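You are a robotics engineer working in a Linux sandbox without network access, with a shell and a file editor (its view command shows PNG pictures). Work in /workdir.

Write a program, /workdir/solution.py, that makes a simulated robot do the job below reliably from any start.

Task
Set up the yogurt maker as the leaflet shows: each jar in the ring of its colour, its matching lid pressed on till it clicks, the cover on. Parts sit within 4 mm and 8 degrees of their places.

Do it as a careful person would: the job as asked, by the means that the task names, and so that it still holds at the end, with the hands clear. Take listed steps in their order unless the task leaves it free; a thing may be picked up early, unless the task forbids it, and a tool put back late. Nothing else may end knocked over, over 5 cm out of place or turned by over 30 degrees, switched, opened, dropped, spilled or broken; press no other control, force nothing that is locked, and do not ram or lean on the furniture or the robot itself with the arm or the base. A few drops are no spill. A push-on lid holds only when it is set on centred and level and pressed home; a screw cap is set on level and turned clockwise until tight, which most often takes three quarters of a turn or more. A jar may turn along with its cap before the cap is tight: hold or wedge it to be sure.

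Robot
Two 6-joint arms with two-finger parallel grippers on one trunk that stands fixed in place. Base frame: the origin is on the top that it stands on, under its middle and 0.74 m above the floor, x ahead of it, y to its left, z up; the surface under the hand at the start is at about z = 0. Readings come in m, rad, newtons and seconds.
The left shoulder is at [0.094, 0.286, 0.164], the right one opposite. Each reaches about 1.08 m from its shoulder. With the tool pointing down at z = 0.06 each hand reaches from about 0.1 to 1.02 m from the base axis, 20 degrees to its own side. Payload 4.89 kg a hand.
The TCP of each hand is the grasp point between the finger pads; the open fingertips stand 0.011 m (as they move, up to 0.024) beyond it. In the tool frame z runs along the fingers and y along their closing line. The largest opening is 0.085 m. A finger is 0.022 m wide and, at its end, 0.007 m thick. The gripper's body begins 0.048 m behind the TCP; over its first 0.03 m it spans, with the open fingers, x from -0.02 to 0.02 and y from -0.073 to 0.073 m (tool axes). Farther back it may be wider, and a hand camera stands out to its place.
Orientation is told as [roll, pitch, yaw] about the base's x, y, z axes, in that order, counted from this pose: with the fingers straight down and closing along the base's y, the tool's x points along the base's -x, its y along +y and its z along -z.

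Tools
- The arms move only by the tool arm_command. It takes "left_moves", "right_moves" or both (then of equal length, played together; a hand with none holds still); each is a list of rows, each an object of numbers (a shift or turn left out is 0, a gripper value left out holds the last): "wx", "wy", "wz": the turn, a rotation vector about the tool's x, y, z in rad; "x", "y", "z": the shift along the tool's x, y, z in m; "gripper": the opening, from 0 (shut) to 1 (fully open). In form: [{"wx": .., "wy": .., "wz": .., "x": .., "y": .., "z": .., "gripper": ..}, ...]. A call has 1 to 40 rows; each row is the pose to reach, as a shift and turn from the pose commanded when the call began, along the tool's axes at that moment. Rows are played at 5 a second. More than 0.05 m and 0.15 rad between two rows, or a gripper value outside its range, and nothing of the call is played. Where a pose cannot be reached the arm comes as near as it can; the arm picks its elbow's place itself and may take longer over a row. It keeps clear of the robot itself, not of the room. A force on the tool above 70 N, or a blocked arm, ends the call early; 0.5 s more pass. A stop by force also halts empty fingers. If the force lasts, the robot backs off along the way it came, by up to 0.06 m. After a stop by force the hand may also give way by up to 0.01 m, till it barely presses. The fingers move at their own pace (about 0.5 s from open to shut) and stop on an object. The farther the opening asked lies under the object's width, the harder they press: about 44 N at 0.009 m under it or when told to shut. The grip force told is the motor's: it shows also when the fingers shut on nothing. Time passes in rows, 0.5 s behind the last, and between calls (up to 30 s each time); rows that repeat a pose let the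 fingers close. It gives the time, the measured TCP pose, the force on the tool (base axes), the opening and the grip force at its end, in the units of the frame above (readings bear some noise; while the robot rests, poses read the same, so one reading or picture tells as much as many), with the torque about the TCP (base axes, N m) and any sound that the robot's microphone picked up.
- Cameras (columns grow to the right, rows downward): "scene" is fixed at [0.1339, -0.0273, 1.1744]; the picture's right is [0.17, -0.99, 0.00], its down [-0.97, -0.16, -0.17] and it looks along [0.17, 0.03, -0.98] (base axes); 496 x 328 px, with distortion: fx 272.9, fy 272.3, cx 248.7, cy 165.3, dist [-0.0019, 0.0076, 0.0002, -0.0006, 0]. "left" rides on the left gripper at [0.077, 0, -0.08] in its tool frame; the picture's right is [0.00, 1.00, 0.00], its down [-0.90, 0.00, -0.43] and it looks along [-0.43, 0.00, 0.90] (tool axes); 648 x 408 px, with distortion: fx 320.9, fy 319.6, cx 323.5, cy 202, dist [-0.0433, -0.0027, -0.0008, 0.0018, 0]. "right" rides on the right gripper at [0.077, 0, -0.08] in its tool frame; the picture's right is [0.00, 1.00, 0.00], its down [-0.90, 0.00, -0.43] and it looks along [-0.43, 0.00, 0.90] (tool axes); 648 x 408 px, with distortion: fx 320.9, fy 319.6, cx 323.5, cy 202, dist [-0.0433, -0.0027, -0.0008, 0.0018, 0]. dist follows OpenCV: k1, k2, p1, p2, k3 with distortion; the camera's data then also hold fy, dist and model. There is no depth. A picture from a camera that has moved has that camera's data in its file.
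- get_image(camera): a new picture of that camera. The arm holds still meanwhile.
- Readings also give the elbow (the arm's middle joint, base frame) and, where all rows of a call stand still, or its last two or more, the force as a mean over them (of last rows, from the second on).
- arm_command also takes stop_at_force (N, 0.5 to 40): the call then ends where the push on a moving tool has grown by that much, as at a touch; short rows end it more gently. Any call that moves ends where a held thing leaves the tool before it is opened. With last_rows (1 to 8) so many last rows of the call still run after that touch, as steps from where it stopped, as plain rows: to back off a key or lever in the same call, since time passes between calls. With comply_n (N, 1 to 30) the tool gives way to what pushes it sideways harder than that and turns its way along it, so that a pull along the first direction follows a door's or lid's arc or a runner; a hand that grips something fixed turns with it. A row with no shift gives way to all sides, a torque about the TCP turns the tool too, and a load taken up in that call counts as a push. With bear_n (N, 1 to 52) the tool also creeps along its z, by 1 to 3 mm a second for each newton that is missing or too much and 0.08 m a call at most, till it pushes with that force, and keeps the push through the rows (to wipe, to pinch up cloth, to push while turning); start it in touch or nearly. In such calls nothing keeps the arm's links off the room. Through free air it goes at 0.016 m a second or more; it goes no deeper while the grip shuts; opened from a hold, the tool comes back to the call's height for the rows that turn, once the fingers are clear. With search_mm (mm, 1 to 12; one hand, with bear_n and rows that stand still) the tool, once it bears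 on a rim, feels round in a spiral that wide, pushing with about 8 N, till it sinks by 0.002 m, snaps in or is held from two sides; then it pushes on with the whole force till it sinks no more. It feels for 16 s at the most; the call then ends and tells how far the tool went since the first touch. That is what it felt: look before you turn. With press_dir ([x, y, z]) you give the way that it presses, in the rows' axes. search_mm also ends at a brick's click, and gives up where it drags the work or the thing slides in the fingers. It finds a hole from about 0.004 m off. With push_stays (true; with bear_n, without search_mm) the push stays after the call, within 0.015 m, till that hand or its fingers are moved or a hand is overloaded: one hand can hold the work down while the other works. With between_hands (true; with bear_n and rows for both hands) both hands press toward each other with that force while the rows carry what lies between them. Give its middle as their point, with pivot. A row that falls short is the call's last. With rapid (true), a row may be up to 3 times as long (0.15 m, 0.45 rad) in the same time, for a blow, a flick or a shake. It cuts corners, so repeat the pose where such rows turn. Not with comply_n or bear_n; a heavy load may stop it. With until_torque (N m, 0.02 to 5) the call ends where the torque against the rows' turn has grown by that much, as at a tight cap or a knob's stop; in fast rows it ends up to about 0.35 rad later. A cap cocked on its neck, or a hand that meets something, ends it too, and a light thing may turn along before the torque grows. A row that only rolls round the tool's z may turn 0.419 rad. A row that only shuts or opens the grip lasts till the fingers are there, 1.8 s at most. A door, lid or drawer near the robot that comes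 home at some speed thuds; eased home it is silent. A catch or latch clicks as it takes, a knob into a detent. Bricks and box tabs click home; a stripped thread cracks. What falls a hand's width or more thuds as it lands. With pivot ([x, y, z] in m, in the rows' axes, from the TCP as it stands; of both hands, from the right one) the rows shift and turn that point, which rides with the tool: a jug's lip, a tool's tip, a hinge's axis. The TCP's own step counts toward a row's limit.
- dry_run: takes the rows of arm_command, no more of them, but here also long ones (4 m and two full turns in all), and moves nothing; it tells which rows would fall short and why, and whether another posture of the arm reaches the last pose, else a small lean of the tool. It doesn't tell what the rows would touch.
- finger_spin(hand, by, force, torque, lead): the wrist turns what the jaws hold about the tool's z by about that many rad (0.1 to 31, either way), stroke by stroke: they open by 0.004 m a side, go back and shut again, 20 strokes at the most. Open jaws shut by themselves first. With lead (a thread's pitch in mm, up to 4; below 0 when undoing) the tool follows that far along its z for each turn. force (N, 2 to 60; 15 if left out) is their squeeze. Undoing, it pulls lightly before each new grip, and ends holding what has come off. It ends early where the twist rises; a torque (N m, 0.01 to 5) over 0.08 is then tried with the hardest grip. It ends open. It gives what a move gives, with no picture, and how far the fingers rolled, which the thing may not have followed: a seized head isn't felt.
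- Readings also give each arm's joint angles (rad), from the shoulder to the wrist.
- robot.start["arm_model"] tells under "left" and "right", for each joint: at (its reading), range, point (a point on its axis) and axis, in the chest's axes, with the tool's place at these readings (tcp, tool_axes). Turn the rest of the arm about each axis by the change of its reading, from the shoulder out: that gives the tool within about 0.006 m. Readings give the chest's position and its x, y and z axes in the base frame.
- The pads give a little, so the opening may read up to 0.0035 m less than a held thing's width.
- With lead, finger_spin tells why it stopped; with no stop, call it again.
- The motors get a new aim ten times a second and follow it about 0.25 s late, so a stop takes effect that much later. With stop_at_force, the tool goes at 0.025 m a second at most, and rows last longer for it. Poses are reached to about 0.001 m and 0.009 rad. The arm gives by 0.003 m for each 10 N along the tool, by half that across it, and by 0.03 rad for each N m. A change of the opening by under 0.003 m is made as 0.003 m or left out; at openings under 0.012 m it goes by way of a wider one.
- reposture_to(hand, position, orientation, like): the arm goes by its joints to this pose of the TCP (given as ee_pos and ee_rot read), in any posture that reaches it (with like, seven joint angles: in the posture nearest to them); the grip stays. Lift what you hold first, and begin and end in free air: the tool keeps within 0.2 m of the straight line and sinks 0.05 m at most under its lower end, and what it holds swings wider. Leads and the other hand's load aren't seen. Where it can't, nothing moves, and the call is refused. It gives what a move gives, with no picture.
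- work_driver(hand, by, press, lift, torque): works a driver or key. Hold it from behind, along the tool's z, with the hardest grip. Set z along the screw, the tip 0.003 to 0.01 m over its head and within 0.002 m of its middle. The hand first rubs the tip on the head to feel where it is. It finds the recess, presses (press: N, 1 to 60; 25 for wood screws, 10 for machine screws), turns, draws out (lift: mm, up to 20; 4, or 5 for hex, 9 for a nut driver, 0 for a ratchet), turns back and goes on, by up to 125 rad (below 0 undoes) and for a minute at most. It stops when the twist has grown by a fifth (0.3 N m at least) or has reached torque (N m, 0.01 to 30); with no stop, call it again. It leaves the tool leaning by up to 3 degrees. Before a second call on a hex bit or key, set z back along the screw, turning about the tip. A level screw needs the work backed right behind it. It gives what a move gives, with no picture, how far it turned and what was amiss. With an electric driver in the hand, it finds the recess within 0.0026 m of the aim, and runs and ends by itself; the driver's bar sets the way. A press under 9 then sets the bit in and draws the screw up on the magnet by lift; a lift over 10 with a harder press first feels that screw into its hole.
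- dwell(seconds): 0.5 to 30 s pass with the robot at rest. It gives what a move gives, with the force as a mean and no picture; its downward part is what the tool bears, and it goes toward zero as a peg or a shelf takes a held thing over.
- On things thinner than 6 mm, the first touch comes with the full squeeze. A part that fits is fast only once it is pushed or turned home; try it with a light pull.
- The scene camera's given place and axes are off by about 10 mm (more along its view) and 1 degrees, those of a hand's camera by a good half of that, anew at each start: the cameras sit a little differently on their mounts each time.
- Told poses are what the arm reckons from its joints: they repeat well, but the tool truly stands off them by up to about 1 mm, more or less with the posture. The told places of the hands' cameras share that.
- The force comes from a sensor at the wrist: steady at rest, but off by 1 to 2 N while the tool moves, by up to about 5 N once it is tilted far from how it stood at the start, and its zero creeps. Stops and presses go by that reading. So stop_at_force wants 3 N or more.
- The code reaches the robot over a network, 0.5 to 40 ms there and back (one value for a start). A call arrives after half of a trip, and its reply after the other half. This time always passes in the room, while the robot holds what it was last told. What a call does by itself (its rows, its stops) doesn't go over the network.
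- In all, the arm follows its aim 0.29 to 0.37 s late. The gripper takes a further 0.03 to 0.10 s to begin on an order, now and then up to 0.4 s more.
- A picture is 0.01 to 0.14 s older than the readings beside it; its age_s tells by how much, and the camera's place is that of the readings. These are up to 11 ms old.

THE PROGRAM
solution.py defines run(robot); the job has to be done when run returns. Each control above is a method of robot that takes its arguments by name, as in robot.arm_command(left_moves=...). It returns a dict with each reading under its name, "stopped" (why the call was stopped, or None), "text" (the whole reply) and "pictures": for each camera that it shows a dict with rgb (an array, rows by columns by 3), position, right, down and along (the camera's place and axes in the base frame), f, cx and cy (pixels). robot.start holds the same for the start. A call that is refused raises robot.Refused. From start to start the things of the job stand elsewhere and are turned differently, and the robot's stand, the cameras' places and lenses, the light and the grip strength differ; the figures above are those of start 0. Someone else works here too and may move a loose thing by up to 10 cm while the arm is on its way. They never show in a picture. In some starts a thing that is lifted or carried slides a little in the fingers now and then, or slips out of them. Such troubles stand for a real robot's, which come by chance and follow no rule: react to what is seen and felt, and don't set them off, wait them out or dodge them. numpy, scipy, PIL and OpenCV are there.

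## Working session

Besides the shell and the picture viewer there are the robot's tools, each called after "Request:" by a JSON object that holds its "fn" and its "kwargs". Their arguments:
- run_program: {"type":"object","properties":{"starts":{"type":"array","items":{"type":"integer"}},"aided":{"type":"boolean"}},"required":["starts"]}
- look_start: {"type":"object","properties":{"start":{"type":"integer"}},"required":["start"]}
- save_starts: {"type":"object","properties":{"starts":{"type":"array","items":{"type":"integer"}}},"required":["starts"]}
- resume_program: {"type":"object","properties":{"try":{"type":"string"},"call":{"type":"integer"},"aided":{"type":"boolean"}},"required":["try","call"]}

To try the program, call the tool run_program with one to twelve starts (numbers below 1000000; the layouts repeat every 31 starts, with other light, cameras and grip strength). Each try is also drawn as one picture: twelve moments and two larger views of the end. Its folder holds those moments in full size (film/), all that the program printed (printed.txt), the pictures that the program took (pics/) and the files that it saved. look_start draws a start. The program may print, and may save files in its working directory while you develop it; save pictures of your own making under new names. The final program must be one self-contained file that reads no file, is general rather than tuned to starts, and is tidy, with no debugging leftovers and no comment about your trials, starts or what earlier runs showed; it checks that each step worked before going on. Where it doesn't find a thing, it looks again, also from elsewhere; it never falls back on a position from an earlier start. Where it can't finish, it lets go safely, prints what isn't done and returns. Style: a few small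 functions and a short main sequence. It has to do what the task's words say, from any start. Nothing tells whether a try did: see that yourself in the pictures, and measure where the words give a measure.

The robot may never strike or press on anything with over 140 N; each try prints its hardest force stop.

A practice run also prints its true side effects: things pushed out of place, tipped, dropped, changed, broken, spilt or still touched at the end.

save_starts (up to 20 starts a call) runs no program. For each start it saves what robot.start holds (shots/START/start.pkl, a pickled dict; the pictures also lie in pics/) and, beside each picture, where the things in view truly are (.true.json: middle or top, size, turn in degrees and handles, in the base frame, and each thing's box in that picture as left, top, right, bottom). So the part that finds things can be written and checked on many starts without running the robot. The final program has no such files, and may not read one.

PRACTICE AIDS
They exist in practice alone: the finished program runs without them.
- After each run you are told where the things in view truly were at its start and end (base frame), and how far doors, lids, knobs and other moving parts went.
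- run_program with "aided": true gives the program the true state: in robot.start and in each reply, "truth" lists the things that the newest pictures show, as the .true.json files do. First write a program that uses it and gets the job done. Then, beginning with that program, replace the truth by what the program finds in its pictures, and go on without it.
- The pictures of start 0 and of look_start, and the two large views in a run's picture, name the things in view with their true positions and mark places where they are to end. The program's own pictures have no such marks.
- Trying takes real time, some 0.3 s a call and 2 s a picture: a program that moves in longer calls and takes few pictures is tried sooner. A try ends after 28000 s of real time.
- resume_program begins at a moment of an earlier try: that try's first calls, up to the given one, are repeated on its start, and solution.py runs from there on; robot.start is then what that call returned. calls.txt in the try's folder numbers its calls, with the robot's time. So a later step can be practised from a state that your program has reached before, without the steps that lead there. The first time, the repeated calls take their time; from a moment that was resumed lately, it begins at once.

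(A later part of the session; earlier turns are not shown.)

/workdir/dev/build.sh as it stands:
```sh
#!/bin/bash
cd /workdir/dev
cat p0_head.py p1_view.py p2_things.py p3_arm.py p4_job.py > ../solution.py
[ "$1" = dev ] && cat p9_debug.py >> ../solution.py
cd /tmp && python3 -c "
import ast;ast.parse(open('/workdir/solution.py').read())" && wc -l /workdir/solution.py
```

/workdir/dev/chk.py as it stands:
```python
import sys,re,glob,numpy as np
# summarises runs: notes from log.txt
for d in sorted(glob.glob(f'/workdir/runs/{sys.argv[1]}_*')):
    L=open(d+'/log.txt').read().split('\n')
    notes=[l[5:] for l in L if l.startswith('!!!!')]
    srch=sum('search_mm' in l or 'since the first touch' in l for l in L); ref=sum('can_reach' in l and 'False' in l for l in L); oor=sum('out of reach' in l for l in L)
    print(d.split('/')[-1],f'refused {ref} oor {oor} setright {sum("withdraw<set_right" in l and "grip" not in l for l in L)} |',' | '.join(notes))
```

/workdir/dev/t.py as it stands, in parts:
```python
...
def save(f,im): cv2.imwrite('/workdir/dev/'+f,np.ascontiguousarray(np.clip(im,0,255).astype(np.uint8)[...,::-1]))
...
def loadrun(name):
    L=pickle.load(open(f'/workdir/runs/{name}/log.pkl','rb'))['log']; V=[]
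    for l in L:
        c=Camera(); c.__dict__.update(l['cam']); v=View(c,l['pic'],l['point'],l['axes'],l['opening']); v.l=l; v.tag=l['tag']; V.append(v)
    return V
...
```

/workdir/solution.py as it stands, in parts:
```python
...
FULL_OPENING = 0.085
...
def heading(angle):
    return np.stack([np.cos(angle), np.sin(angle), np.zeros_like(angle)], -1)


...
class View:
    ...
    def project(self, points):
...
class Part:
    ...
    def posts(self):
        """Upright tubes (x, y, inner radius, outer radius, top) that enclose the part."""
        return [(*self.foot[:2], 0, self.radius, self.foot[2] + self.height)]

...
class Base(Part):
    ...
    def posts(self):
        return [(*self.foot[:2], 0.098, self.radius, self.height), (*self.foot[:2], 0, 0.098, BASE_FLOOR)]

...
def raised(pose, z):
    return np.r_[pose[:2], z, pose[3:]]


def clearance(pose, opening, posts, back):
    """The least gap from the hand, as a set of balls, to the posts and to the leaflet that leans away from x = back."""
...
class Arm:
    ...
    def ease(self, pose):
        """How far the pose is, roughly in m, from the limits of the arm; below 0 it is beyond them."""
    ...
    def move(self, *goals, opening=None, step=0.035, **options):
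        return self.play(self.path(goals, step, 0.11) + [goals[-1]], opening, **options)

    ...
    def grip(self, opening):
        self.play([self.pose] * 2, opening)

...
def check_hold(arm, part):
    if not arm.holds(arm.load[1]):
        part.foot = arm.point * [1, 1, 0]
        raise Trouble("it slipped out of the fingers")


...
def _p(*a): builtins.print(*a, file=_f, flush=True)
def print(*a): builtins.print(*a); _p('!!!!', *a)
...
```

Request:
{"fn": "run_program", "kwargs": {"starts": [44,50,51,52,53,54,55,56,57,58,59,60]}}

```text
start 44: the program ran to its end; ended at 405 s after 278 calls; force stops 0; side effects: none; picture: runs/021_start44/film.png
truly, at the start (base frame, m): yogurt maker base middle [0.427, 0.01, 0.029], turned -103.0 degrees; jar carrier middle [0.45, 0.432, 0.039], turned -167.0 degrees; strawberry yogurt jar middle [0.325, 0.265, 0.033], turned -12.0 degrees; blueberry yogurt jar middle [0.197, 0.27, 0.033], turned 24.0 degrees; lemon yogurt jar middle [0.154, 0.076, 0.033], turned -95.0 degrees; peach yogurt jar middle [0.059, 0.094, 0.033], turned 12.0 degrees; dome cover middle [0.454, -0.427, 0.043], turned -5.0 degrees; red jar lid middle [0.324, -0.171, 0.007], turned -103.0 degrees; purple jar lid middle [0.158, -0.274, 0.007], turned -122.0 degrees; yellow jar lid middle [0.237, 0.014, 0.007], turned -153.0 degrees; green jar lid middle [0.229, -0.175, 0.007], turned 11.0 degrees; orange jar lid middle [0.126, -0.055, 0.007], turned 84.0 degrees; leaflet middle [0.708, 0.003, 0.133], turned -89.0 degrees
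truly, at the end (base frame, m): yogurt maker base middle [0.427, 0.01, 0.029], turned -103.0 degrees; jar carrier middle [0.422, 0.011, 0.065], turned -103.0 degrees; strawberry yogurt jar middle [0.366, 0.024, 0.059], turned -110.0 degrees; blueberry yogurt jar middle [0.396, -0.044, 0.059], turned 16.0 degrees; lemon yogurt jar middle [0.47, -0.038, 0.059], turned -98.0 degrees; kiwi yogurt jar middle [0.486, 0.034, 0.059], turned 161.0 degrees; peach yogurt jar middle [0.423, 0.072, 0.059], turned 17.0 degrees; dome cover middle [0.428, 0.01, 0.093], turned 62.0 degrees; red jar lid middle [0.366, 0.024, 0.089], turned -71.0 degrees; purple jar lid middle [0.396, -0.044, 0.089], turned -175.0 degrees; yellow jar lid middle [0.47, -0.038, 0.089], turned -157.0 degrees; green jar lid middle [0.486, 0.034, 0.089], turned 102.0 degrees; orange jar lid middle [0.423, 0.072, 0.089], turned 65.0 degrees
The yogurt maker is set up.

start 50: the program ran to its end; ended at 412 s after 285 calls; force stops 0; side effects: none; picture: runs/021_start50/film.png
truly, at the start (base frame, m): yogurt maker base middle [0.276, -0.05, 0.029], turned -90.0 degrees; jar carrier middle [0.444, 0.192, 0.039], turned 4.0 degrees; strawberry yogurt jar middle [0.494, -0.017, 0.033], turned 112.0 degrees; blueberry yogurt jar middle [0.239, 0.44, 0.033], turned -69.0 degrees; lemon yogurt jar middle [0.272, 0.175, 0.033], turned -9.0 degrees; kiwi yogurt jar middle [0.045, 0.182, 0.033], turned 65.0 degrees; peach yogurt jar middle [0.143, 0.288, 0.033], turned 49.0 degrees; dome cover middle [0.448, -0.334, 0.043], turned -89.0 degrees; red jar lid middle [0.288, -0.458, 0.007], turned 165.0 degrees; purple jar lid middle [0.281, -0.347, 0.007], turned -54.0 degrees;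 yellow jar lid middle [0.147, -0.229, 0.007], turned -94.0 degrees; green jar lid middle [0.43, -0.173, 0.007], turned -176.0 degrees; orange jar lid middle [0.287, -0.254, 0.007], turned 177.0 degrees; leaflet middle [0.668, -0.044, 0.133], turned -90.0 degrees
truly, at the end (base frame, m): yogurt maker base middle [0.276, -0.05, 0.029], turned -90.0 degrees; jar carrier middle [0.271, -0.05, 0.065], turned -91.0 degrees; strawberry yogurt jar middle [0.214, -0.049, 0.059], turned 85.0 degrees; blueberry yogurt jar middle [0.257, -0.109, 0.059], turned -176.0 degrees; lemon yogurt jar middle [0.327, -0.087, 0.059], turned -113.0 degrees; kiwi yogurt jar middle [0.328, -0.014, 0.059], turned 33.0 degrees; peach yogurt jar middle [0.258, 0.01, 0.059], turned 66.0 degrees; dome cover middle [0.276, -0.05, 0.093], turned -89.0 degrees; red jar lid middle [0.214, -0.049, 0.089], turned 31.0 degrees; purple jar lid middle [0.257, -0.109, 0.089], turned -117.0 degrees; yellow jar lid middle [0.327, -0.087, 0.089], turned -62.0 degrees; green jar lid middle [0.328, -0.014, 0.089], turned -118.0 degrees; orange jar lid middle [0.258, 0.01, 0.089], turned 172.0 degrees
The yogurt maker is set up.

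start 51: the program ran to its end; ended at 455 s after 302 calls; force stops 0; side effects: none; picture: runs/021_start51/film.png
truly, at the start (base frame, m): yogurt maker base middle [0.265, 0.049, 0.029], turned -94.0 degrees; jar carrier middle [0.396, 0.31, 0.039], turned 161.0 degrees; blueberry yogurt jar middle [0.229, 0.386, 0.033], turned -139.0 degrees; lemon yogurt jar middle [0.232, 0.212, 0.033], turned -10.0 degrees; kiwi yogurt jar middle [0.103, -0.041, 0.033], turned -99.0 degrees; peach yogurt jar middle [0.092, 0.115, 0.033], turned 101.0 degrees; dome cover middle [0.472, -0.236, 0.043], turned -91.0 degrees; red jar lid middle [0.296, -0.176, 0.007], turned 167.0 degrees; yellow jar lid middle [0.09, -0.185, 0.007], turned -148.0 degrees; green jar lid middle [0.228, -0.297, 0.007], turned 56.0 degrees; orange jar lid middle [0.436, -0.06, 0.007], turned 7.0 degrees; leaflet middle [0.655, 0.1, 0.133], turned -90.0 degrees
truly, at the end (base frame, m): yogurt maker base middle [0.265, 0.049, 0.029], turned -94.0 degrees; jar carrier middle [0.258, 0.049, 0.065], turned -93.0 degrees; strawberry yogurt jar middle [0.202, 0.053, 0.059], turned -50.0 degrees; blueberry yogurt jar middle [0.242, -0.01, 0.059], turned -114.0 degrees; lemon yogurt jar middle [0.314, 0.009, 0.059], turned -117.0 degrees; kiwi yogurt jar middle [0.317, 0.082, 0.059], turned -176.0 degrees; peach yogurt jar middle [0.249, 0.11, 0.059], turned -178.0 degrees; dome cover middle [0.264, 0.05, 0.093], turned -92.0 degrees; red jar lid middle [0.202, 0.053, 0.089], turned -145.0 degrees; purple jar lid middle [0.242, -0.01, 0.089], turned 117.0 degrees; yellow jar lid middle [0.314, 0.009, 0.089], turned -120.0 degrees; green jar lid middle [0.317, 0.082, 0.089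], turned 156.0 degrees; orange jar lid middle [0.249, 0.11, 0.089], turned -67.0 degrees
cover: it slipped out of the fingers
The yogurt maker is set up.

start 52: the program ran to its end; ended at 427 s after 288 calls; force stops 0; side effects: none; picture: runs/021_start52/film.png
truly, at the start (base frame, m): yogurt maker base middle [0.336, -0.088, 0.029], turned -85.0 degrees; jar carrier middle [0.486, 0.206, 0.039], turned 71.0 degrees; strawberry yogurt jar middle [0.303, 0.12, 0.033], turned -93.0 degrees; blueberry yogurt jar middle [0.283, 0.29, 0.033], turned -136.0 degrees; lemon yogurt jar middle [0.222, 0.086, 0.033], turned 94.0 degrees; kiwi yogurt jar middle [0.147, 0.185, 0.033], turned 173.0 degrees; peach yogurt jar middle [0.148, 0.104, 0.033], turned -90.0 degrees; dome cover middle [0.449, -0.358, 0.043], turned -2.0 degrees; red jar lid middle [0.171, -0.119, 0.007], turned -93.0 degrees; purple jar lid middle [0.211, -0.373, 0.007], turned 126.0 degrees; yellow jar lid middle [0.27, -0.515, 0.007], turned -145.0 degrees; green jar lid middle [0.122, -0.242, 0.007], turned -12.0 degrees; orange jar lid middle [0.249, -0.278, 0.007], turned -26.0 degrees; leaflet middle [0.681, -0.211, 0.133], turned -92.0 degrees
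truly, at the end (base frame, m): yogurt maker base middle [0.337, -0.088, 0.029], turned -85.0 degrees; jar carrier middle [0.331, -0.089, 0.065], turned -85.0 degrees; strawberry yogurt jar middle [0.274, -0.095, 0.059], turned -151.0 degrees; blueberry yogurt jar middle [0.324, -0.15, 0.059], turned 121.0 degrees; lemon yogurt jar middle [0.392, -0.12, 0.059], turned -4.0 degrees; kiwi yogurt jar middle [0.384, -0.048, 0.059], turned 148.0 degrees; peach yogurt jar middle [0.311, -0.03, 0.059], turned -1.0 degrees; dome cover middle [0.336, -0.088, 0.093], turned 21.0 degrees; red jar lid middle [0.274, -0.095, 0.089], turned -64.0 degrees; purple jar lid middle [0.324, -0.15, 0.089], turned 159.0 degrees; yellow jar lid middle [0.392, -0.12, 0.089], turned -109.0 degrees; green jar lid middle [0.384, -0.048, 0.089], turned 96.0 degrees; orange jar lid middle [0.311, -0.03, 0.089], turned -26.0 degrees
The yogurt maker is set up.

start 53: the program ran to its end; ended at 391 s after 284 calls; force stops 0; side effects: none; picture: runs/021_start53/film.png
truly, at the start (base frame, m): yogurt maker base middle [0.311, -0.094, 0.029], turned -78.0 degrees; jar carrier middle [0.419, 0.301, 0.039], turned 89.0 degrees; strawberry yogurt jar middle [0.317, 0.089, 0.033], turned -79.0 degrees; blueberry yogurt jar middle [0.261, 0.299, 0.033], turned 85.0 degrees; lemon yogurt jar middle [0.4, 0.137, 0.033], turned -113.0 degrees; kiwi yogurt jar middle [0.094, 0.111, 0.033], turned -123.0 degrees; dome cover middle [0.469, -0.408, 0.043], turned -99.0 degrees; red jar lid middle [0.508, 0.012, 0.007], turned 174.0 degrees; purple jar lid middle [0.217, -0.388, 0.007], turned -172.0 degrees; yellow jar lid middle [0.493, -0.081, 0.007], turned 13.0 degrees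; green jar lid middle [0.243, -0.514, 0.007], turned -158.0 degrees; orange jar lid middle [0.299, -0.297, 0.007], turned 96.0 degrees; leaflet middle [0.707, -0.033, 0.133], turned -90.0 degrees
truly, at the end (base frame, m): yogurt maker base middle [0.311, -0.094, 0.029], turned -78.0 degrees; jar carrier middle [0.305, -0.095, 0.065], turned -78.0 degrees; strawberry yogurt jar middle [0.25, -0.107, 0.059], turned -127.0 degrees; blueberry yogurt jar middle [0.305, -0.157, 0.059], turned 101.0 degrees; lemon yogurt jar middle [0.369, -0.12, 0.059], turned -164.0 degrees; kiwi yogurt jar middle [0.355, -0.047, 0.059], turned -98.0 degrees; peach yogurt jar middle [0.28, -0.039, 0.059], turned 38.0 degrees; dome cover middle [0.311, -0.095, 0.093], turned -54.0 degrees; red jar lid middle [0.25, -0.107, 0.089], turned -175.0 degrees; purple jar lid middle [0.305, -0.157, 0.089], turned -154.0 degrees; yellow jar lid middle [0.369, -0.12, 0.089], turned -10.0 degrees; green jar lid middle [0.355, -0.047, 0.089], turned -87.0 degrees; orange jar lid middle [0.28, -0.039, 0.089], turned 102.0 degrees
The yogurt maker is set up.

start 54: the program ran to its end; ended at 410 s after 284 calls; force stops 0; side effects: none; picture: runs/021_start54/film.png
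truly, at the start (base frame, m): yogurt maker base middle [0.348, 0.074, 0.029], turned 7.0 degrees; jar carrier middle [0.489, 0.351, 0.039], turned -74.0 degrees; strawberry yogurt jar middle [0.43, 0.533, 0.033], turned -108.0 degrees; blueberry yogurt jar middle [0.286, 0.401, 0.033], turned 177.0 degrees; lemon yogurt jar middle [0.094, 0.296, 0.033], turned -16.0 degrees; kiwi yogurt jar middle [0.208, 0.424, 0.033], turned -168.0 degrees; peach yogurt jar middle [0.196, -0.144, 0.033], turned 25.0 degrees; dome cover middle [0.486, -0.2, 0.043], turned -90.0 degrees; red jar lid middle [0.129, -0.253, 0.007], turned -51.0 degrees; purple jar lid middle [0.33, -0.17, 0.007], turned 63.0 degrees; yellow jar lid middle [0.091, 0.066, 0.007], turned 137.0 degrees; green jar lid middle [0.298, -0.256, 0.007], turned 69.0 degrees; orange jar lid middle [0.221, -0.422, 0.007], turned -86.0 degrees; leaflet middle [0.717, 0.029, 0.133], turned -91.0 degrees
truly, at the end (base frame, m): yogurt maker base middle [0.348, 0.074, 0.029], turned 7.0 degrees; jar carrier middle [0.348, 0.068, 0.065], turned 7.0 degrees; strawberry yogurt jar middle [0.355, 0.011, 0.059], turned 124.0 degrees; blueberry yogurt jar middle [0.41, 0.061, 0.059], turned -149.0 degrees; lemon yogurt jar middle [0.379, 0.128, 0.059], turned -44.0 degrees; kiwi yogurt jar middle [0.306, 0.121, 0.059], turned -164.0 degrees; peach yogurt jar middle [0.291, 0.049, 0.059], turned 3.0 degrees; dome cover middle [0.349, 0.073, 0.093], turned -67.0 degrees; red jar lid middle [0.355, 0.011, 0.089], turned -73.0 degrees; purple jar lid middle [0.41, 0.061, 0.089], turned 94.0 degrees; yellow jar lid middle [0.379, 0.128, 0.089], turned -50.0 degrees; green jar lid middle [0.306, 0.121, 0.089], turned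 90.0 degrees; orange jar lid middle [0.291, 0.049, 0.089], turned -39.0 degrees
The yogurt maker is set up.

start 55: the program ran to its end; ended at 430 s after 290 calls; force stops 0; side effects: none; picture: runs/021_start55/film.png
truly, at the start (base frame, m): yogurt maker base middle [0.326, -0.1, 0.029], turned -90.0 degrees; jar carrier middle [0.444, 0.26, 0.039], turned 24.0 degrees; strawberry yogurt jar middle [0.35, 0.061, 0.033], turned -103.0 degrees; blueberry yogurt jar middle [0.173, 0.245, 0.033], turned -174.0 degrees; lemon yogurt jar middle [0.258, 0.143, 0.033], turned -2.0 degrees; kiwi yogurt jar middle [0.087, 0.144, 0.033], turned -162.0 degrees; peach yogurt jar middle [0.254, 0.065, 0.033], turned -95.0 degrees; dome cover middle [0.499, -0.341, 0.043], turned -91.0 degrees; red jar lid middle [0.561, -0.066, 0.007], turned -129.0 degrees; purple jar lid middle [0.189, -0.373, 0.007], turned 151.0 degrees; yellow jar lid middle [0.141, 0.022, 0.007], turned -103.0 degrees; green jar lid middle [0.292, -0.474, 0.007], turned 41.0 degrees; orange jar lid middle [0.329, -0.366, 0.007], turned -133.0 degrees; leaflet middle [0.721, -0.12, 0.133], turned -90.0 degrees
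truly, at the end (base frame, m): yogurt maker base middle [0.326, -0.1, 0.029], turned -90.0 degrees; jar carrier middle [0.319, -0.1, 0.065], turned -89.0 degrees; strawberry yogurt jar middle [0.262, -0.102, 0.059], turned -147.0 degrees; blueberry yogurt jar middle [0.308, -0.161, 0.059], turned -171.0 degrees; lemon yogurt jar middle [0.378, -0.136, 0.059], turned -105.0 degrees; kiwi yogurt jar middle [0.376, -0.062, 0.059], turned 166.0 degrees; peach yogurt jar middle [0.305, -0.04, 0.059], turned -14.0 degrees; dome cover middle [0.326, -0.1, 0.093], turned -69.0 degrees; red jar lid middle [0.262, -0.102, 0.089], turned -128.0 degrees; purple jar lid middle [0.308, -0.161, 0.089], turned -1.0 degrees; yellow jar lid middle [0.378, -0.136, 0.089], turned -71.0 degrees; green jar lid middle [0.376, -0.062, 0.089], turned 101.0 degrees; orange jar lid middle [0.305, -0.04, 0.089], turned -132.0 degrees
The yogurt maker is set up.

start 56: the program ran to its end; ended at 399 s after 284 calls; force stops 0; side effects: none; picture: runs/021_start56/film.png
truly, at the start (base frame, m): yogurt maker base middle [0.326, -0.1, 0.029], turned -90.0 degrees; jar carrier middle [0.455, 0.135, 0.039], turned -86.0 degrees; strawberry yogurt jar middle [0.174, 0.307, 0.033], turned -176.0 degrees; blueberry yogurt jar middle [0.279, 0.078, 0.033], turned 34.0 degrees; lemon yogurt jar middle [0.151, 0.076, 0.033], turned 128.0 degrees; kiwi yogurt jar middle [0.258, 0.196, 0.033], turned 28.0 degrees; peach yogurt jar middle [0.146, -0.017, 0.033], turned 173.0 degrees; dome cover middle [0.461, -0.367, 0.043], turned -81.0 degrees; red jar lid middle [0.494, -0.141, 0.007], turned -66.0 degrees; purple jar lid middle [0.135, -0.264, 0.007], turned 88.0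 degrees; yellow jar lid middle [0.228, -0.28, 0.007], turned 105.0 degrees; orange jar lid middle [0.159, -0.111, 0.007], turned 67.0 degrees; leaflet middle [0.717, -0.014, 0.133], turned -91.0 degrees
truly, at the end (base frame, m): yogurt maker base middle [0.326, -0.1, 0.029], turned -90.0 degrees; jar carrier middle [0.321, -0.1, 0.065], turned -90.0 degrees; strawberry yogurt jar middle [0.265, -0.1, 0.059], turned 95.0 degrees; blueberry yogurt jar middle [0.308, -0.159, 0.059], turned 79.0 degrees; lemon yogurt jar middle [0.378, -0.137, 0.059], turned 26.0 degrees; kiwi yogurt jar middle [0.379, -0.063, 0.059], turned -4.0 degrees; peach yogurt jar middle [0.307, -0.039, 0.059], turned -146.0 degrees; dome cover middle [0.326, -0.1, 0.093], turned -36.0 degrees; red jar lid middle [0.265, -0.1, 0.089], turned -67.0 degrees; purple jar lid middle [0.308, -0.159, 0.089], turned 48.0 degrees; yellow jar lid middle [0.378, -0.137, 0.089], turned 137.0 degrees; green jar lid middle [0.379, -0.063, 0.089], turned -82.0 degrees; orange jar lid middle [0.307, -0.039, 0.089], turned 39.0 degrees
The yogurt maker is set up.

start 57: the program ran to its end; ended at 424 s after 290 calls; force stops 0; side effects: none; picture: runs/021_start57/film.png
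truly, at the start (base frame, m): yogurt maker base middle [0.302, -0.011, 0.029], turned -89.0 degrees; jar carrier middle [0.48, 0.272, 0.039], turned -107.0 degrees; strawberry yogurt jar middle [0.309, 0.168, 0.033], turned -73.0 degrees; blueberry yogurt jar middle [0.212, 0.422, 0.033], turned 93.0 degrees; lemon yogurt jar middle [0.271, 0.332, 0.033], turned -9.0 degrees; kiwi yogurt jar middle [0.175, 0.324, 0.033], turned 48.0 degrees; peach yogurt jar middle [0.182, 0.153, 0.033], turned -70.0 degrees; dome cover middle [0.477, -0.273, 0.043], turned -91.0 degrees; red jar lid middle [0.387, -0.435, 0.007], turned 82.0 degrees; purple jar lid middle [0.189, -0.172, 0.007], turned 89.0 degrees; yellow jar lid middle [0.129, -0.041, 0.007], turned -143.0 degrees; green jar lid middle [0.206, -0.346, 0.007], turned 97.0 degrees; orange jar lid middle [0.283, -0.336, 0.007], turned 101.0 degrees; leaflet middle [0.705, -0.035, 0.133], turned -90.0 degrees
truly, at the end (base frame, m): yogurt maker base middle [0.302, -0.011, 0.029], turned -89.0 degrees; jar carrier middle [0.296, -0.011, 0.065], turned -88.0 degrees; strawberry yogurt jar middle [0.239, -0.012, 0.059], turned -133.0 degrees; blueberry yogurt jar middle [0.285, -0.071, 0.059], turned -151.0 degrees; lemon yogurt jar middle [0.355, -0.047, 0.059], turned -110.0 degrees; kiwi yogurt jar middle [0.352, 0.027, 0.059], turned -27.0 degrees; peach yogurt jar middle [0.28, 0.049, 0.059], turned -28.0 degrees; dome cover middle [0.301, -0.011, 0.093], turned -91.0 degrees; red jar lid middle [0.239, -0.012, 0.089], turned 107.0 degrees; purple jar lid middle [0.285, -0.071, 0.089], turned 51.0 degrees; yellow jar lid middle [0.355, -0.047, 0.089], turned 138.0 degrees; green jar lid middle [0.352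, 0.027, 0.089], turned -91.0 degrees; orange jar lid middle [0.28, 0.049, 0.089], turned 98.0 degrees
The yogurt maker is set up.

start 58: the program ran to its end; ended at 436 s after 305 calls; force stops 0; side effects: none; picture: runs/021_start58/film.png
truly, at the start (base frame, m): yogurt maker base middle [0.326, -0.05, 0.029], turned -90.0 degrees; jar carrier middle [0.445, 0.201, 0.039], turned -71.0 degrees; strawberry yogurt jar middle [0.277, 0.136, 0.033], turned -113.0 degrees; blueberry yogurt jar middle [0.157, 0.316, 0.033], turned 175.0 degrees; lemon yogurt jar middle [0.194, 0.229, 0.033], turned -138.0 degrees; kiwi yogurt jar middle [0.253, 0.356, 0.033], turned -132.0 degrees; peach yogurt jar middle [0.128, -0.041, 0.033], turned -78.0 degrees; dome cover middle [0.481, -0.342, 0.043], turned -92.0 degrees; red jar lid middle [0.122, -0.215, 0.007], turned -154.0 degrees; purple jar lid middle [0.276, -0.305, 0.007], turned -168.0 degrees; yellow jar lid middle [0.146, -0.131, 0.007], turned 96.0 degrees; green jar lid middle [0.285, -0.43, 0.007], turned 125.0 degrees; orange jar lid middle [0.526, 0.023, 0.007], turned 13.0 degrees; leaflet middle [0.711, -0.043, 0.133], turned -87.0 degrees
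truly, at the end (base frame, m): yogurt maker base middle [0.325, -0.051, 0.029], turned -90.0 degrees; jar carrier middle [0.319, -0.051, 0.065], turned -89.0 degrees; strawberry yogurt jar middle [0.262, -0.052, 0.059], turned -173.0 degrees; blueberry yogurt jar middle [0.307, -0.11, 0.059], turned 135.0 degrees; lemon yogurt jar middle [0.377, -0.087, 0.059], turned 119.0 degrees; kiwi yogurt jar middle [0.377, -0.014, 0.059], turned -161.0 degrees; peach yogurt jar middle [0.304, 0.009, 0.059], turned -13.0 degrees; dome cover middle [0.325, -0.051, 0.093], turned -47.0 degrees; red jar lid middle [0.262, -0.052, 0.089], turned -86.0 degrees; purple jar lid middle [0.307, -0.11, 0.089], turned 152.0 degrees; yellow jar lid middle [0.377, -0.087, 0.089], turned 129.0 degrees; green jar lid middle [0.377, -0.014, 0.089], turned -177.0 degrees; orange jar lid middle [0.304, 0.009, 0.089], turned -60.0 degrees
The yogurt maker is set up.

start 59: the program ran to its end; ended at 396 s after 279 calls; force stops 0; side effects: none; picture: runs/021_start59/film.png
truly, at the start (base frame, m): yogurt maker base middle [0.331, 0.016, 0.029], turned -175.0 degrees; jar carrier middle [0.514, 0.407, 0.039], turned 94.0 degrees; strawberry yogurt jar middle [0.538, 0.047, 0.033], turned -132.0 degrees; blueberry yogurt jar middle [0.341, 0.184, 0.033], turned -155.0 degrees; lemon yogurt jar middle [0.359, 0.324, 0.033], turned 179.0 degrees; kiwi yogurt jar middle [0.203, 0.209, 0.033], turned 179.0 degrees; peach yogurt jar middle [0.322, 0.45, 0.033], turned 36.0 degrees; dome cover middle [0.482, -0.268, 0.043], turned -91.0 degrees; red jar lid middle [0.325, -0.215, 0.007], turned -160.0 degrees; purple jar lid middle [0.206, -0.381, 0.007], turned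 120.0 degrees; yellow jar lid middle [0.14, -0.102, 0.007], turned 39.0 degrees; green jar lid middle [0.093, -0.281, 0.007], turned 109.0 degrees; orange jar lid middle [0.305, -0.351, 0.007], turned -157.0 degrees; leaflet middle [0.703, 0.017, 0.133], turned -90.0 degrees
truly, at the end (base frame, m): yogurt maker base middle [0.331, 0.016, 0.029], turned -175.0 degrees; jar carrier middle [0.33, 0.022, 0.065], turned -176.0 degrees; strawberry yogurt jar middle [0.327, 0.08, 0.059], turned 165.0 degrees; blueberry yogurt jar middle [0.269, 0.031, 0.059], turned -141.0 degrees; lemon yogurt jar middle [0.299, -0.038, 0.059], turned 57.0 degrees; kiwi yogurt jar middle [0.371, -0.031, 0.059], turned 174.0 degrees; peach yogurt jar middle [0.389, 0.04, 0.059], turned 14.0 degrees; dome cover middle [0.331, 0.016, 0.093], turned -91.0 degrees; red jar lid middle [0.327, 0.08, 0.089], turned -178.0 degrees; purple jar lid middle [0.269, 0.031, 0.089], turned -118.0 degrees; yellow jar lid middle [0.299, -0.038, 0.089], turned -16.0 degrees; green jar lid middle [0.371, -0.031, 0.089], turned 126.0 degrees; orange jar lid middle [0.389, 0.04, 0.089], turned -67.0 degrees
The yogurt maker is set up.

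start 60: the program ran to its end; ended at 393 s after 288 calls; force stops 0; side effects: none; picture: runs/021_start60/film.png
truly, at the start (base frame, m): yogurt maker base middle [0.345, -0.117, 0.029], turned -87.0 degrees; jar carrier middle [0.463, 0.148, 0.039], turned -71.0 degrees; strawberry yogurt jar middle [0.112, 0.025, 0.033], turned 61.0 degrees; blueberry yogurt jar middle [0.458, 0.343, 0.033], turned -41.0 degrees; lemon yogurt jar middle [0.295, 0.228, 0.033], turned 75.0 degrees; kiwi yogurt jar middle [0.353, 0.36, 0.033], turned -134.0 degrees; peach yogurt jar middle [0.209, 0.159, 0.033], turned -104.0 degrees; dome cover middle [0.479, -0.402, 0.043], turned -85.0 degrees; red jar lid middle [0.523, -0.054, 0.007], turned 131.0 degrees; purple jar lid middle [0.008, -0.26, 0.007], turned -57.0 degrees; yellow jar lid middle [0.114, -0.169, 0.007], turned -27.0 degrees; green jar lid middle [0.213, -0.481, 0.007], turned 157.0 degrees; orange jar lid middle [0.29, -0.308, 0.007], turned 53.0 degrees; leaflet middle [0.707, -0.144, 0.133], turned -88.0 degrees
truly, at the end (base frame, m): yogurt maker base middle [0.345, -0.117, 0.029], turned -87.0 degrees; jar carrier middle [0.34, -0.118, 0.065], turned -88.0 degrees; strawberry yogurt jar middle [0.282, -0.12, 0.059], turned -163.0 degrees; blueberry yogurt jar middle [0.329, -0.178, 0.059], turned -147.0 degrees; lemon yogurt jar middle [0.398, -0.153, 0.059], turned 65.0 degrees; kiwi yogurt jar middle [0.397, -0.079, 0.059], turned -118.0 degrees; peach yogurt jar middle [0.325, -0.058, 0.059], turned -128.0 degrees; dome cover middle [0.346, -0.117, 0.093], turned -40.0 degrees; red jar lid middle [0.282, -0.12, 0.089], turned 155.0 degrees; purple jar lid middle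 [0.329, -0.178, 0.089], turned -73.0 degrees; yellow jar lid middle [0.398, -0.153, 0.089], turned 7.0 degrees; green jar lid middle [0.397, -0.079, 0.089], turned 151.0 degrees; orange jar lid middle [0.325, -0.058, 0.089], turned 50.0 degrees
orange lid: it is not where it was
The yogurt maker is set up.
```

```bash
cd /workdir/dev; ./build.sh; cp ../solution.py good_021.py; python3 chk.py 021; cat > t18.py <<'EOF'
from t import *
V=loadrun('021_start57')
# leaflet: best view, rectified; cover: hover view
best=None
for i,v in enumerate(V[:16]):
    u=v.project(np.array([0.705,-0.035,0.133])); d=np.linalg.norm(v.eye-[0.705,-0.035,0.133])
    print(i,v.tag[:30],u.round(),round(d,2))
c=[v for v in V if v.tag.startswith('pick_up')][-1]; e=V[-1]
save('a.png',np.hstack([c.rgb,e.rgb]))
EOF
python3 t18.py; ls ../runs/021_start57 ../runs/021_start57/film ../start0/pics; ls /workdir
```

```text
1126 /workdir/solution.py
021_start44 refused 1 oor 0 setright 0 | The yogurt maker is set up.
021_start50 refused 0 oor 0 setright 0 | The yogurt maker is set up.
021_start51 refused 0 oor 0 setright 0 | cover: it slipped out of the fingers | The yogurt maker is set up.
021_start52 refused 0 oor 0 setright 0 | The yogurt maker is set up.
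021_start53 refused 0 oor 0 setright 0 | The yogurt maker is set up.
021_start54 refused 0 oor 0 setright 0 | The yogurt maker is set up.
021_start55 refused 0 oor 0 setright 0 | The yogurt maker is set up.
021_start56 refused 0 oor 0 setright 0 | The yogurt maker is set up.
021_start57 refused 0 oor 0 setright 0 | The yogurt maker is set up.
021_start58 refused 0 oor 0 setright 0 | The yogurt maker is set up.
021_start59 refused 0 oor 0 setright 0 | The yogurt maker is set up.
021_start60 refused 0 oor 0 setright 0 | orange lid: it is not where it was | The yogurt maker is set up.
0 views_from<tour<calibrate<surv [587. 460.] 0.66
1 views_from<tour<calibrate<surv [373. 512.] 0.62
2 views_from<tour<calibrate<surv [ 85. 600.] 0.62
3 views_from<views_round_base<ca [804. 388.] 0.43
4 views_from<views_round_base<ca [357. 586.] 0.6
5 views_from<views_round_base<ca [-303.  363.] 0.51
6 views_from<views_round_base<ca [  814. -3594.] 0.25
7 views_from<tour<calibrate<surv [ 28. 447.] 0.71
8 views_from<tour<calibrate<surv [230. 509.] 0.63
9 views_from<tour<calibrate<surv [510. 611.] 0.6
10 views_from<views_round_base<ca [  432. -3172.] 0.25
11 views_from<views_round_base<ca [930. 404.] 0.53
12 views_from<views_round_base<ca [268. 578.] 0.61
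13 views_from<views_round_base<ca [-172.  352.] 0.42
14 views_from<tour<survey<run<run [631. 787.] 0.65
15 views_from<tour<survey<run<run [337. 420.] 0.45
../runs/021_start57:
calls.txt
film
film.png
log.pkl
log.txt
pics
printed.txt
solution.py

../runs/021_start57/film:
00_0s.png
01_25s.png
02_43s.png
03_73s.png
04_97s.png
05_123s.png
06_146s.png
07_185s.png
08_232s.png
09_292s.png
10_345s.png
11_424s.png

../start0/pics:
000_left.json
000_left.png
000_right.json
000_right.png
000_scene.json
000_scene.png
dev
pics
runs
shots
solution.py
start0
```

View /workdir/dev/a.png

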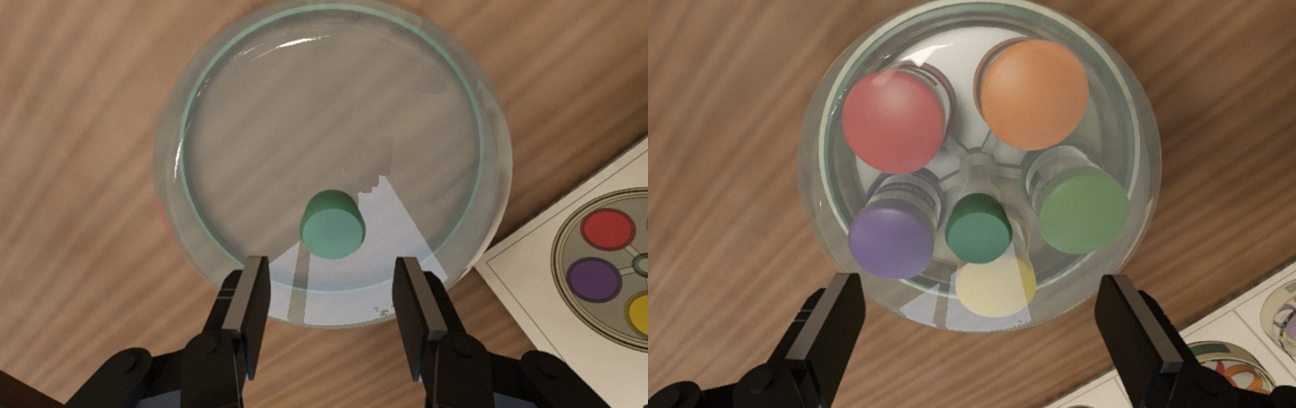

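View /workdir/runs/021_start57/film.png

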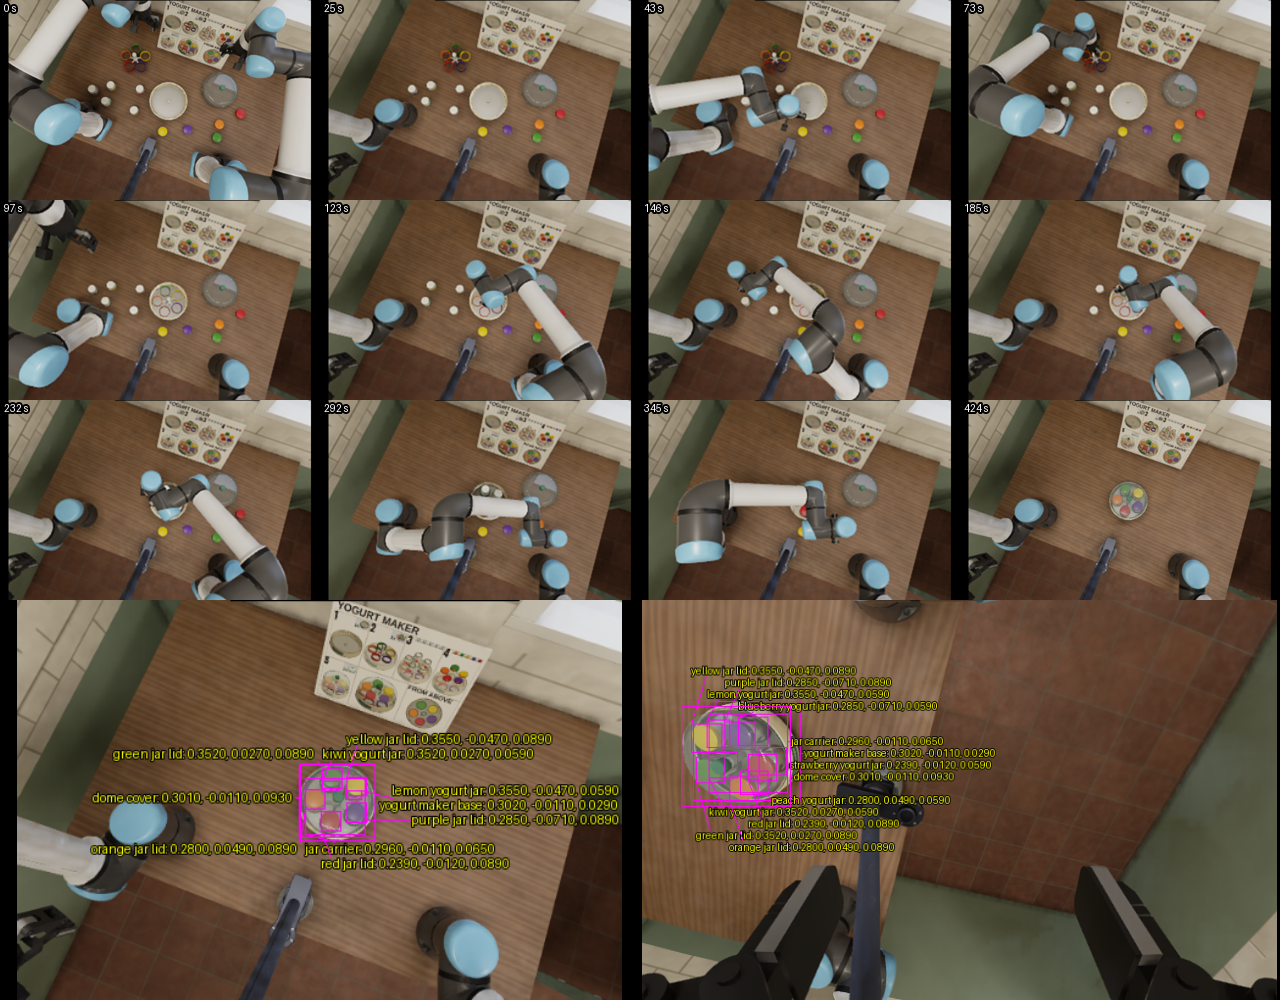

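```bash
cd /workdir/dev; cat > xd_faults.py <<'EOF'

_carry = carry; _dropped = set(); _rng = np.random.default_rng(); _B = []
def carry(arm, part, *goals):
    caller = traceback.extract_stack()[-2].name
    if caller == 'pick_up' and part.name not in _dropped and not part.fallen and part.foot[2] < 0.005:
        _dropped.add(part.name)
        if isinstance(part, (Jar, Lid)) or _rng.random() < 0.7:
            h = _rng.uniform(0.04, 0.12); p = raised(arm.pose, arm.point[2] + h)
            tilt = _rng.uniform(0.1, 0.3) if isinstance(part, Jar) else _rng.uniform(0, 0.9) if isinstance(part, Lid) else 0.05
            q = p + [0, 0, 0, 0, tilt]
            arm.move(p, *([q] if arm.ease(q) > 0.02 and clearance(q, 0.085, _B[0].posts(part), _B[0].back) > 0.02 else []))
            arm.grip(FULL_OPENING); arm.move(p); arm.grip(0); _p('#### dropped', part.name, h, tilt)
            check_hold(arm, part)
    _carry(arm, part, *goals)
_ia = install_all
def install_all(bench, parts):
    _B[:] = [bench]
    if _rng.random() < 0.3:
        d = _rng.uniform(0.05, 0.1) * heading(np.float64(_rng.uniform(0, 6.3))); _p('#### base belief shifted', d)
        builtins.print('(fault) base belief shifted before', parts[0].name)
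        for p in [bench.base] + [p for p in bench.parts if p.placed]: p.foot = p.foot + d
    _ia(bench, parts)
EOF
./build.sh dev; cat xd_faults.py >> ../solution.py
```

```text
1179 /workdir/solution.py
```

Request:
{"fn": "run_program", "kwargs": {"starts": [61,42,52,57]}}

```text
start 61: the program ran to its end; ended at 914 s after 604 calls; force stops 0; side effects: none; picture: runs/022_start61/film.png
truly, at the start (base frame, m): yogurt maker base middle [0.434, 0.033, 0.029], turned 4.0 degrees; jar carrier middle [0.394, 0.443, 0.039], turned 17.0 degrees; strawberry yogurt jar middle [0.021, 0.138, 0.033], turned 161.0 degrees; blueberry yogurt jar middle [0.184, 0.32, 0.033], turned -24.0 degrees; lemon yogurt jar middle [0.506, 0.233, 0.033], turned -179.0 degrees; peach yogurt jar middle [0.136, 0.099, 0.033], turned 137.0 degrees; dome cover middle [0.484, -0.209, 0.043], turned -89.0 degrees; red jar lid middle [0.254, -0.115, 0.007], turned -52.0 degrees; purple jar lid middle [0.255, -0.224, 0.007], turned 8.0 degrees; yellow jar lid middle [0.135, -0.276, 0.007], turned 120.0 degrees; green jar lid middle [0.259, 0.061, 0.007], turned -110.0 degrees; orange jar lid middle [0.076, -0.105, 0.007], turned 107.0 degrees; leaflet middle [0.715, 0.039, 0.133], turned -88.0 degrees
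truly, at the end (base frame, m): yogurt maker base middle [0.434, 0.033, 0.029], turned 4.0 degrees; jar carrier middle [0.434, 0.027, 0.065], turned 4.0 degrees; strawberry yogurt jar middle [0.438, -0.03, 0.059], turned 128.0 degrees; blueberry yogurt jar middle [0.495, 0.017, 0.059], turned -75.0 degrees; lemon yogurt jar middle [0.467, 0.086, 0.059], turned -77.0 degrees; kiwi yogurt jar middle [0.392, 0.082, 0.059], turned 54.0 degrees; peach yogurt jar middle [0.375, 0.009, 0.059], turned 178.0 degrees; dome cover middle [0.484, -0.209, 0.043], turned -89.0 degrees; red jar lid middle [0.254, -0.115, 0.007], turned -52.0 degrees; purple jar lid middle [0.255, -0.224, 0.007], turned 8.0 degrees; yellow jar lid middle [0.135, -0.276, 0.007], turned 120.0 degrees; green jar lid middle [0.27, 0.048, 0.007], turned -108.0 degrees; orange jar lid middle [0.076, -0.105, 0.007], turned 107.0 degrees
carrier: it slipped out of the fingers
purple jar: it slipped out of the fingers
purple jar: it slipped out of the fingers
purple jar: it slipped out of the fingers
green jar: it slipped out of the fingers
green jar: it slipped out of the fingers
green jar: the fingers missed it
yellow jar: it slipped out of the fingers
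red jar: it slipped out of the fingers
red jar: it slipped out of the fingers
orange jar: it slipped out of the fingers
(fault) base belief shifted before red lid
green lid: it slipped out of the fingers
green lid: the base is not where it was
Stopped: the base's label was not found. Not in place: red lid, purple lid, yellow lid, green lid, orange lid, cover.

start 42: the program ran to its end; ended at 1137 s after 796 calls; force stops 0; side effects: none; picture: runs/022_start42/film.png
truly, at the start (base frame, m): yogurt maker base middle [0.413, -0.091, 0.029], turned 160.0 degrees; jar carrier middle [0.472, 0.306, 0.039], turned 97.0 degrees; strawberry yogurt jar middle [0.149, -0.036, 0.033], turned 2.0 degrees; blueberry yogurt jar middle [0.306, 0.289, 0.033], turned 63.0 degrees; lemon yogurt jar middle [0.445, 0.125, 0.033], turned 82.0 degrees; kiwi yogurt jar middle [0.323, 0.095, 0.033], turned -91.0 degrees; peach yogurt jar middle [0.204, 0.105, 0.033], turned -120.0 degrees; dome cover middle [0.552, -0.403, 0.043], turned -89.0 degrees; red jar lid middle [0.074, -0.132, 0.007], turned 58.0 degrees; purple jar lid middle [0.188, -0.39, 0.007], turned -39.0 degrees; yellow jar lid middle [0.219, -0.218, 0.007], turned -48.0 degrees; green jar lid middle [0.327, -0.306, 0.007], turned -77.0 degrees; orange jar lid middle [0.189, -0.121, 0.007], turned -9.0 degrees; leaflet middle [0.699, -0.043, 0.133], turned -94.0 degrees
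truly, at the end (base frame, m): yogurt maker base middle [0.413, -0.091, 0.029], turned 160.0 degrees; jar carrier middle [0.416, -0.086, 0.065], turned 159.0 degrees; strawberry yogurt jar middle [0.436, -0.032, 0.059], turned 168.0 degrees; blueberry yogurt jar middle [0.365, -0.053, 0.059], turned -27.0 degrees; lemon yogurt jar middle [0.36, -0.126, 0.059], turned 88.0 degrees; kiwi yogurt jar middle [0.429, -0.153, 0.059], turned -51.0 degrees; peach yogurt jar middle [0.476, -0.095, 0.059], turned 166.0 degrees; dome cover middle [0.552, -0.403, 0.043], turned -89.0 degrees; red jar lid middle [0.436, -0.032, 0.089], turned -9.0 degrees; purple jar lid middle [0.15, -0.348, 0.007], turned -32.0 degrees; yellow jar lid middle [0.36, -0.126, 0.089], turned 52.0 degrees; green jar lid middle [0.429, -0.153, 0.089], turned -85.0 degrees; orange jar lid middle [0.476, -0.095, 0.089], turned 57.0 degrees
carrier: it slipped out of the fingers
purple jar: it slipped out of the fingers
yellow jar: it slipped out of the fingers
orange jar: it slipped out of the fingers
orange jar: it does not sit right
green jar: it slipped out of the fingers
red jar: it slipped out of the fingers
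purple lid: it slipped out of the fingers
purple lid: the arm could not carry it there
purple lid: the arm could not carry it there
purple lid: the arm could not carry it there
purple lid: the arm could not carry it there
green lid: it slipped out of the fingers
yellow lid: it slipped out of the fingers
red lid: it slipped out of the fingers
orange lid: it slipped out of the fingers
purple lid: the arm could not carry it there
purple lid: the arm could not carry it there
purple lid: the arm could not carry it there
purple lid: the arm could not carry it there
Stopped: the purple lid cannot be put in place. Not in place: purple lid, cover.

start 52: the program ran to its end; ended at 1061 s after 738 calls; force stops 0; side effects: none; picture: runs/022_start52/film.png
truly, at the start (base frame, m): yogurt maker base middle [0.336, -0.088, 0.029], turned -85.0 degrees; jar carrier middle [0.486, 0.206, 0.039], turned 71.0 degrees; strawberry yogurt jar middle [0.303, 0.12, 0.033], turned -93.0 degrees; blueberry yogurt jar middle [0.283, 0.29, 0.033], turned -136.0 degrees; lemon yogurt jar middle [0.222, 0.086, 0.033], turned 94.0 degrees; kiwi yogurt jar middle [0.147, 0.185, 0.033], turned 173.0 degrees; peach yogurt jar middle [0.148, 0.104, 0.033], turned -90.0 degrees; dome cover middle [0.449, -0.358, 0.043], turned -2.0 degrees; red jar lid middle [0.171, -0.119, 0.007], turned -93.0 degrees; purple jar lid middle [0.211, -0.373, 0.007], turned 126.0 degrees; yellow jar lid middle [0.27, -0.515, 0.007], turned -145.0 degrees; green jar lid middle [0.122, -0.242, 0.007], turned -12.0 degrees; orange jar lid middle [0.249, -0.278, 0.007], turned -26.0 degrees; leaflet middle [0.681, -0.211, 0.133], turned -92.0 degrees
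truly, at the end (base frame, m): yogurt maker base middle [0.336, -0.088, 0.029], turned -85.0 degrees; jar carrier middle [0.331, -0.089, 0.065], turned -85.0 degrees; strawberry yogurt jar middle [0.274, -0.095, 0.059], turned 68.0 degrees; blueberry yogurt jar middle [0.322, -0.15, 0.059], turned 35.0 degrees; lemon yogurt jar middle [0.391, -0.12, 0.059], turned -127.0 degrees; kiwi yogurt jar middle [0.385, -0.048, 0.059], turned 146.0 degrees; peach yogurt jar middle [0.312, -0.03, 0.059], turned 174.0 degrees; dome cover middle [0.337, -0.088, 0.093], turned 21.0 degrees; red jar lid middle [0.274, -0.095, 0.089], turned -67.0 degrees; purple jar lid middle [0.322, -0.15, 0.089], turned 135.0 degrees; yellow jar lid middle [0.391, -0.12, 0.089], turned -160.0 degrees; green jar lid middle [0.385, -0.048, 0.089], turned 97.0 degrees; orange jar lid middle [0.312, -0.03, 0.089], turned -29.0 degrees
carrier: it slipped out of the fingers
purple jar: it slipped out of the fingers
purple jar: the fingers missed it
purple jar: the fingers missed it
purple jar: the fingers missed it
green jar: it slipped out of the fingers
green jar: the fingers missed it
red jar: it slipped out of the fingers
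red jar: no hand can get at it
red jar: no hand can get at it
red jar: no hand can get at it
red jar: no hand can get at it
orange jar: it slipped out of the fingers
yellow jar: it slipped out of the fingers
red lid: it slipped out of the fingers
green lid: it slipped out of the fingers
orange lid: it slipped out of the fingers
purple lid: it slipped out of the fingers
yellow lid: it slipped out of the fingers
The yogurt maker is set up.

start 57: the program ran to its end; ended at 1108 s after 749 calls; force stops 0; side effects: none; picture: runs/022_start57/film.png
truly, at the start (base frame, m): yogurt maker base middle [0.302, -0.011, 0.029], turned -89.0 degrees; jar carrier middle [0.48, 0.272, 0.039], turned -107.0 degrees; strawberry yogurt jar middle [0.309, 0.168, 0.033], turned -73.0 degrees; blueberry yogurt jar middle [0.212, 0.422, 0.033], turned 93.0 degrees; lemon yogurt jar middle [0.271, 0.332, 0.033], turned -9.0 degrees; kiwi yogurt jar middle [0.175, 0.324, 0.033], turned 48.0 degrees; peach yogurt jar middle [0.182, 0.153, 0.033], turned -70.0 degrees; dome cover middle [0.477, -0.273, 0.043], turned -91.0 degrees; red jar lid middle [0.387, -0.435, 0.007], turned 82.0 degrees; purple jar lid middle [0.189, -0.172, 0.007], turned 89.0 degrees; yellow jar lid middle [0.129, -0.041, 0.007], turned -143.0 degrees; green jar lid middle [0.206, -0.346, 0.007], turned 97.0 degrees; orange jar lid middle [0.283, -0.336, 0.007], turned 101.0 degrees; leaflet middle [0.705, -0.035, 0.133], turned -90.0 degrees
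truly, at the end (base frame, m): yogurt maker base middle [0.302, -0.011, 0.029], turned -89.0 degrees; jar carrier middle [0.297, -0.011, 0.065], turned -90.0 degrees; strawberry yogurt jar middle [0.239, -0.011, 0.059], turned 166.0 degrees; blueberry yogurt jar middle [0.284, -0.071, 0.059], turned 159.0 degrees; lemon yogurt jar middle [0.354, -0.048, 0.059], turned 52.0 degrees; kiwi yogurt jar middle [0.353, 0.026, 0.059], turned 72.0 degrees; peach yogurt jar middle [0.282, 0.05, 0.059], turned -74.0 degrees; dome cover middle [0.303, -0.011, 0.093], turned -91.0 degrees; red jar lid middle [0.239, -0.011, 0.089], turned 103.0 degrees; purple jar lid middle [0.284, -0.071, 0.089], turned 93.0 degrees; yellow jar lid middle [0.354, -0.048, 0.089], turned 59.0 degrees; green jar lid middle [0.353, 0.026, 0.089], turned -94.0 degrees; orange jar lid middle [0.282, 0.05, 0.089], turned 98.0 degrees
carrier: it slipped out of the fingers
purple jar: it slipped out of the fingers
yellow jar: it slipped out of the fingers
green jar: it slipped out of the fingers
red jar: it slipped out of the fingers
orange jar: it slipped out of the fingers
red lid: it slipped out of the fingers
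green lid: it slipped out of the fingers
orange lid: it slipped out of the fingers
purple lid: it slipped out of the fingers
yellow lid: it slipped out of the fingers
cover: it slipped out of the fingers
The yogurt maker is set up.
```

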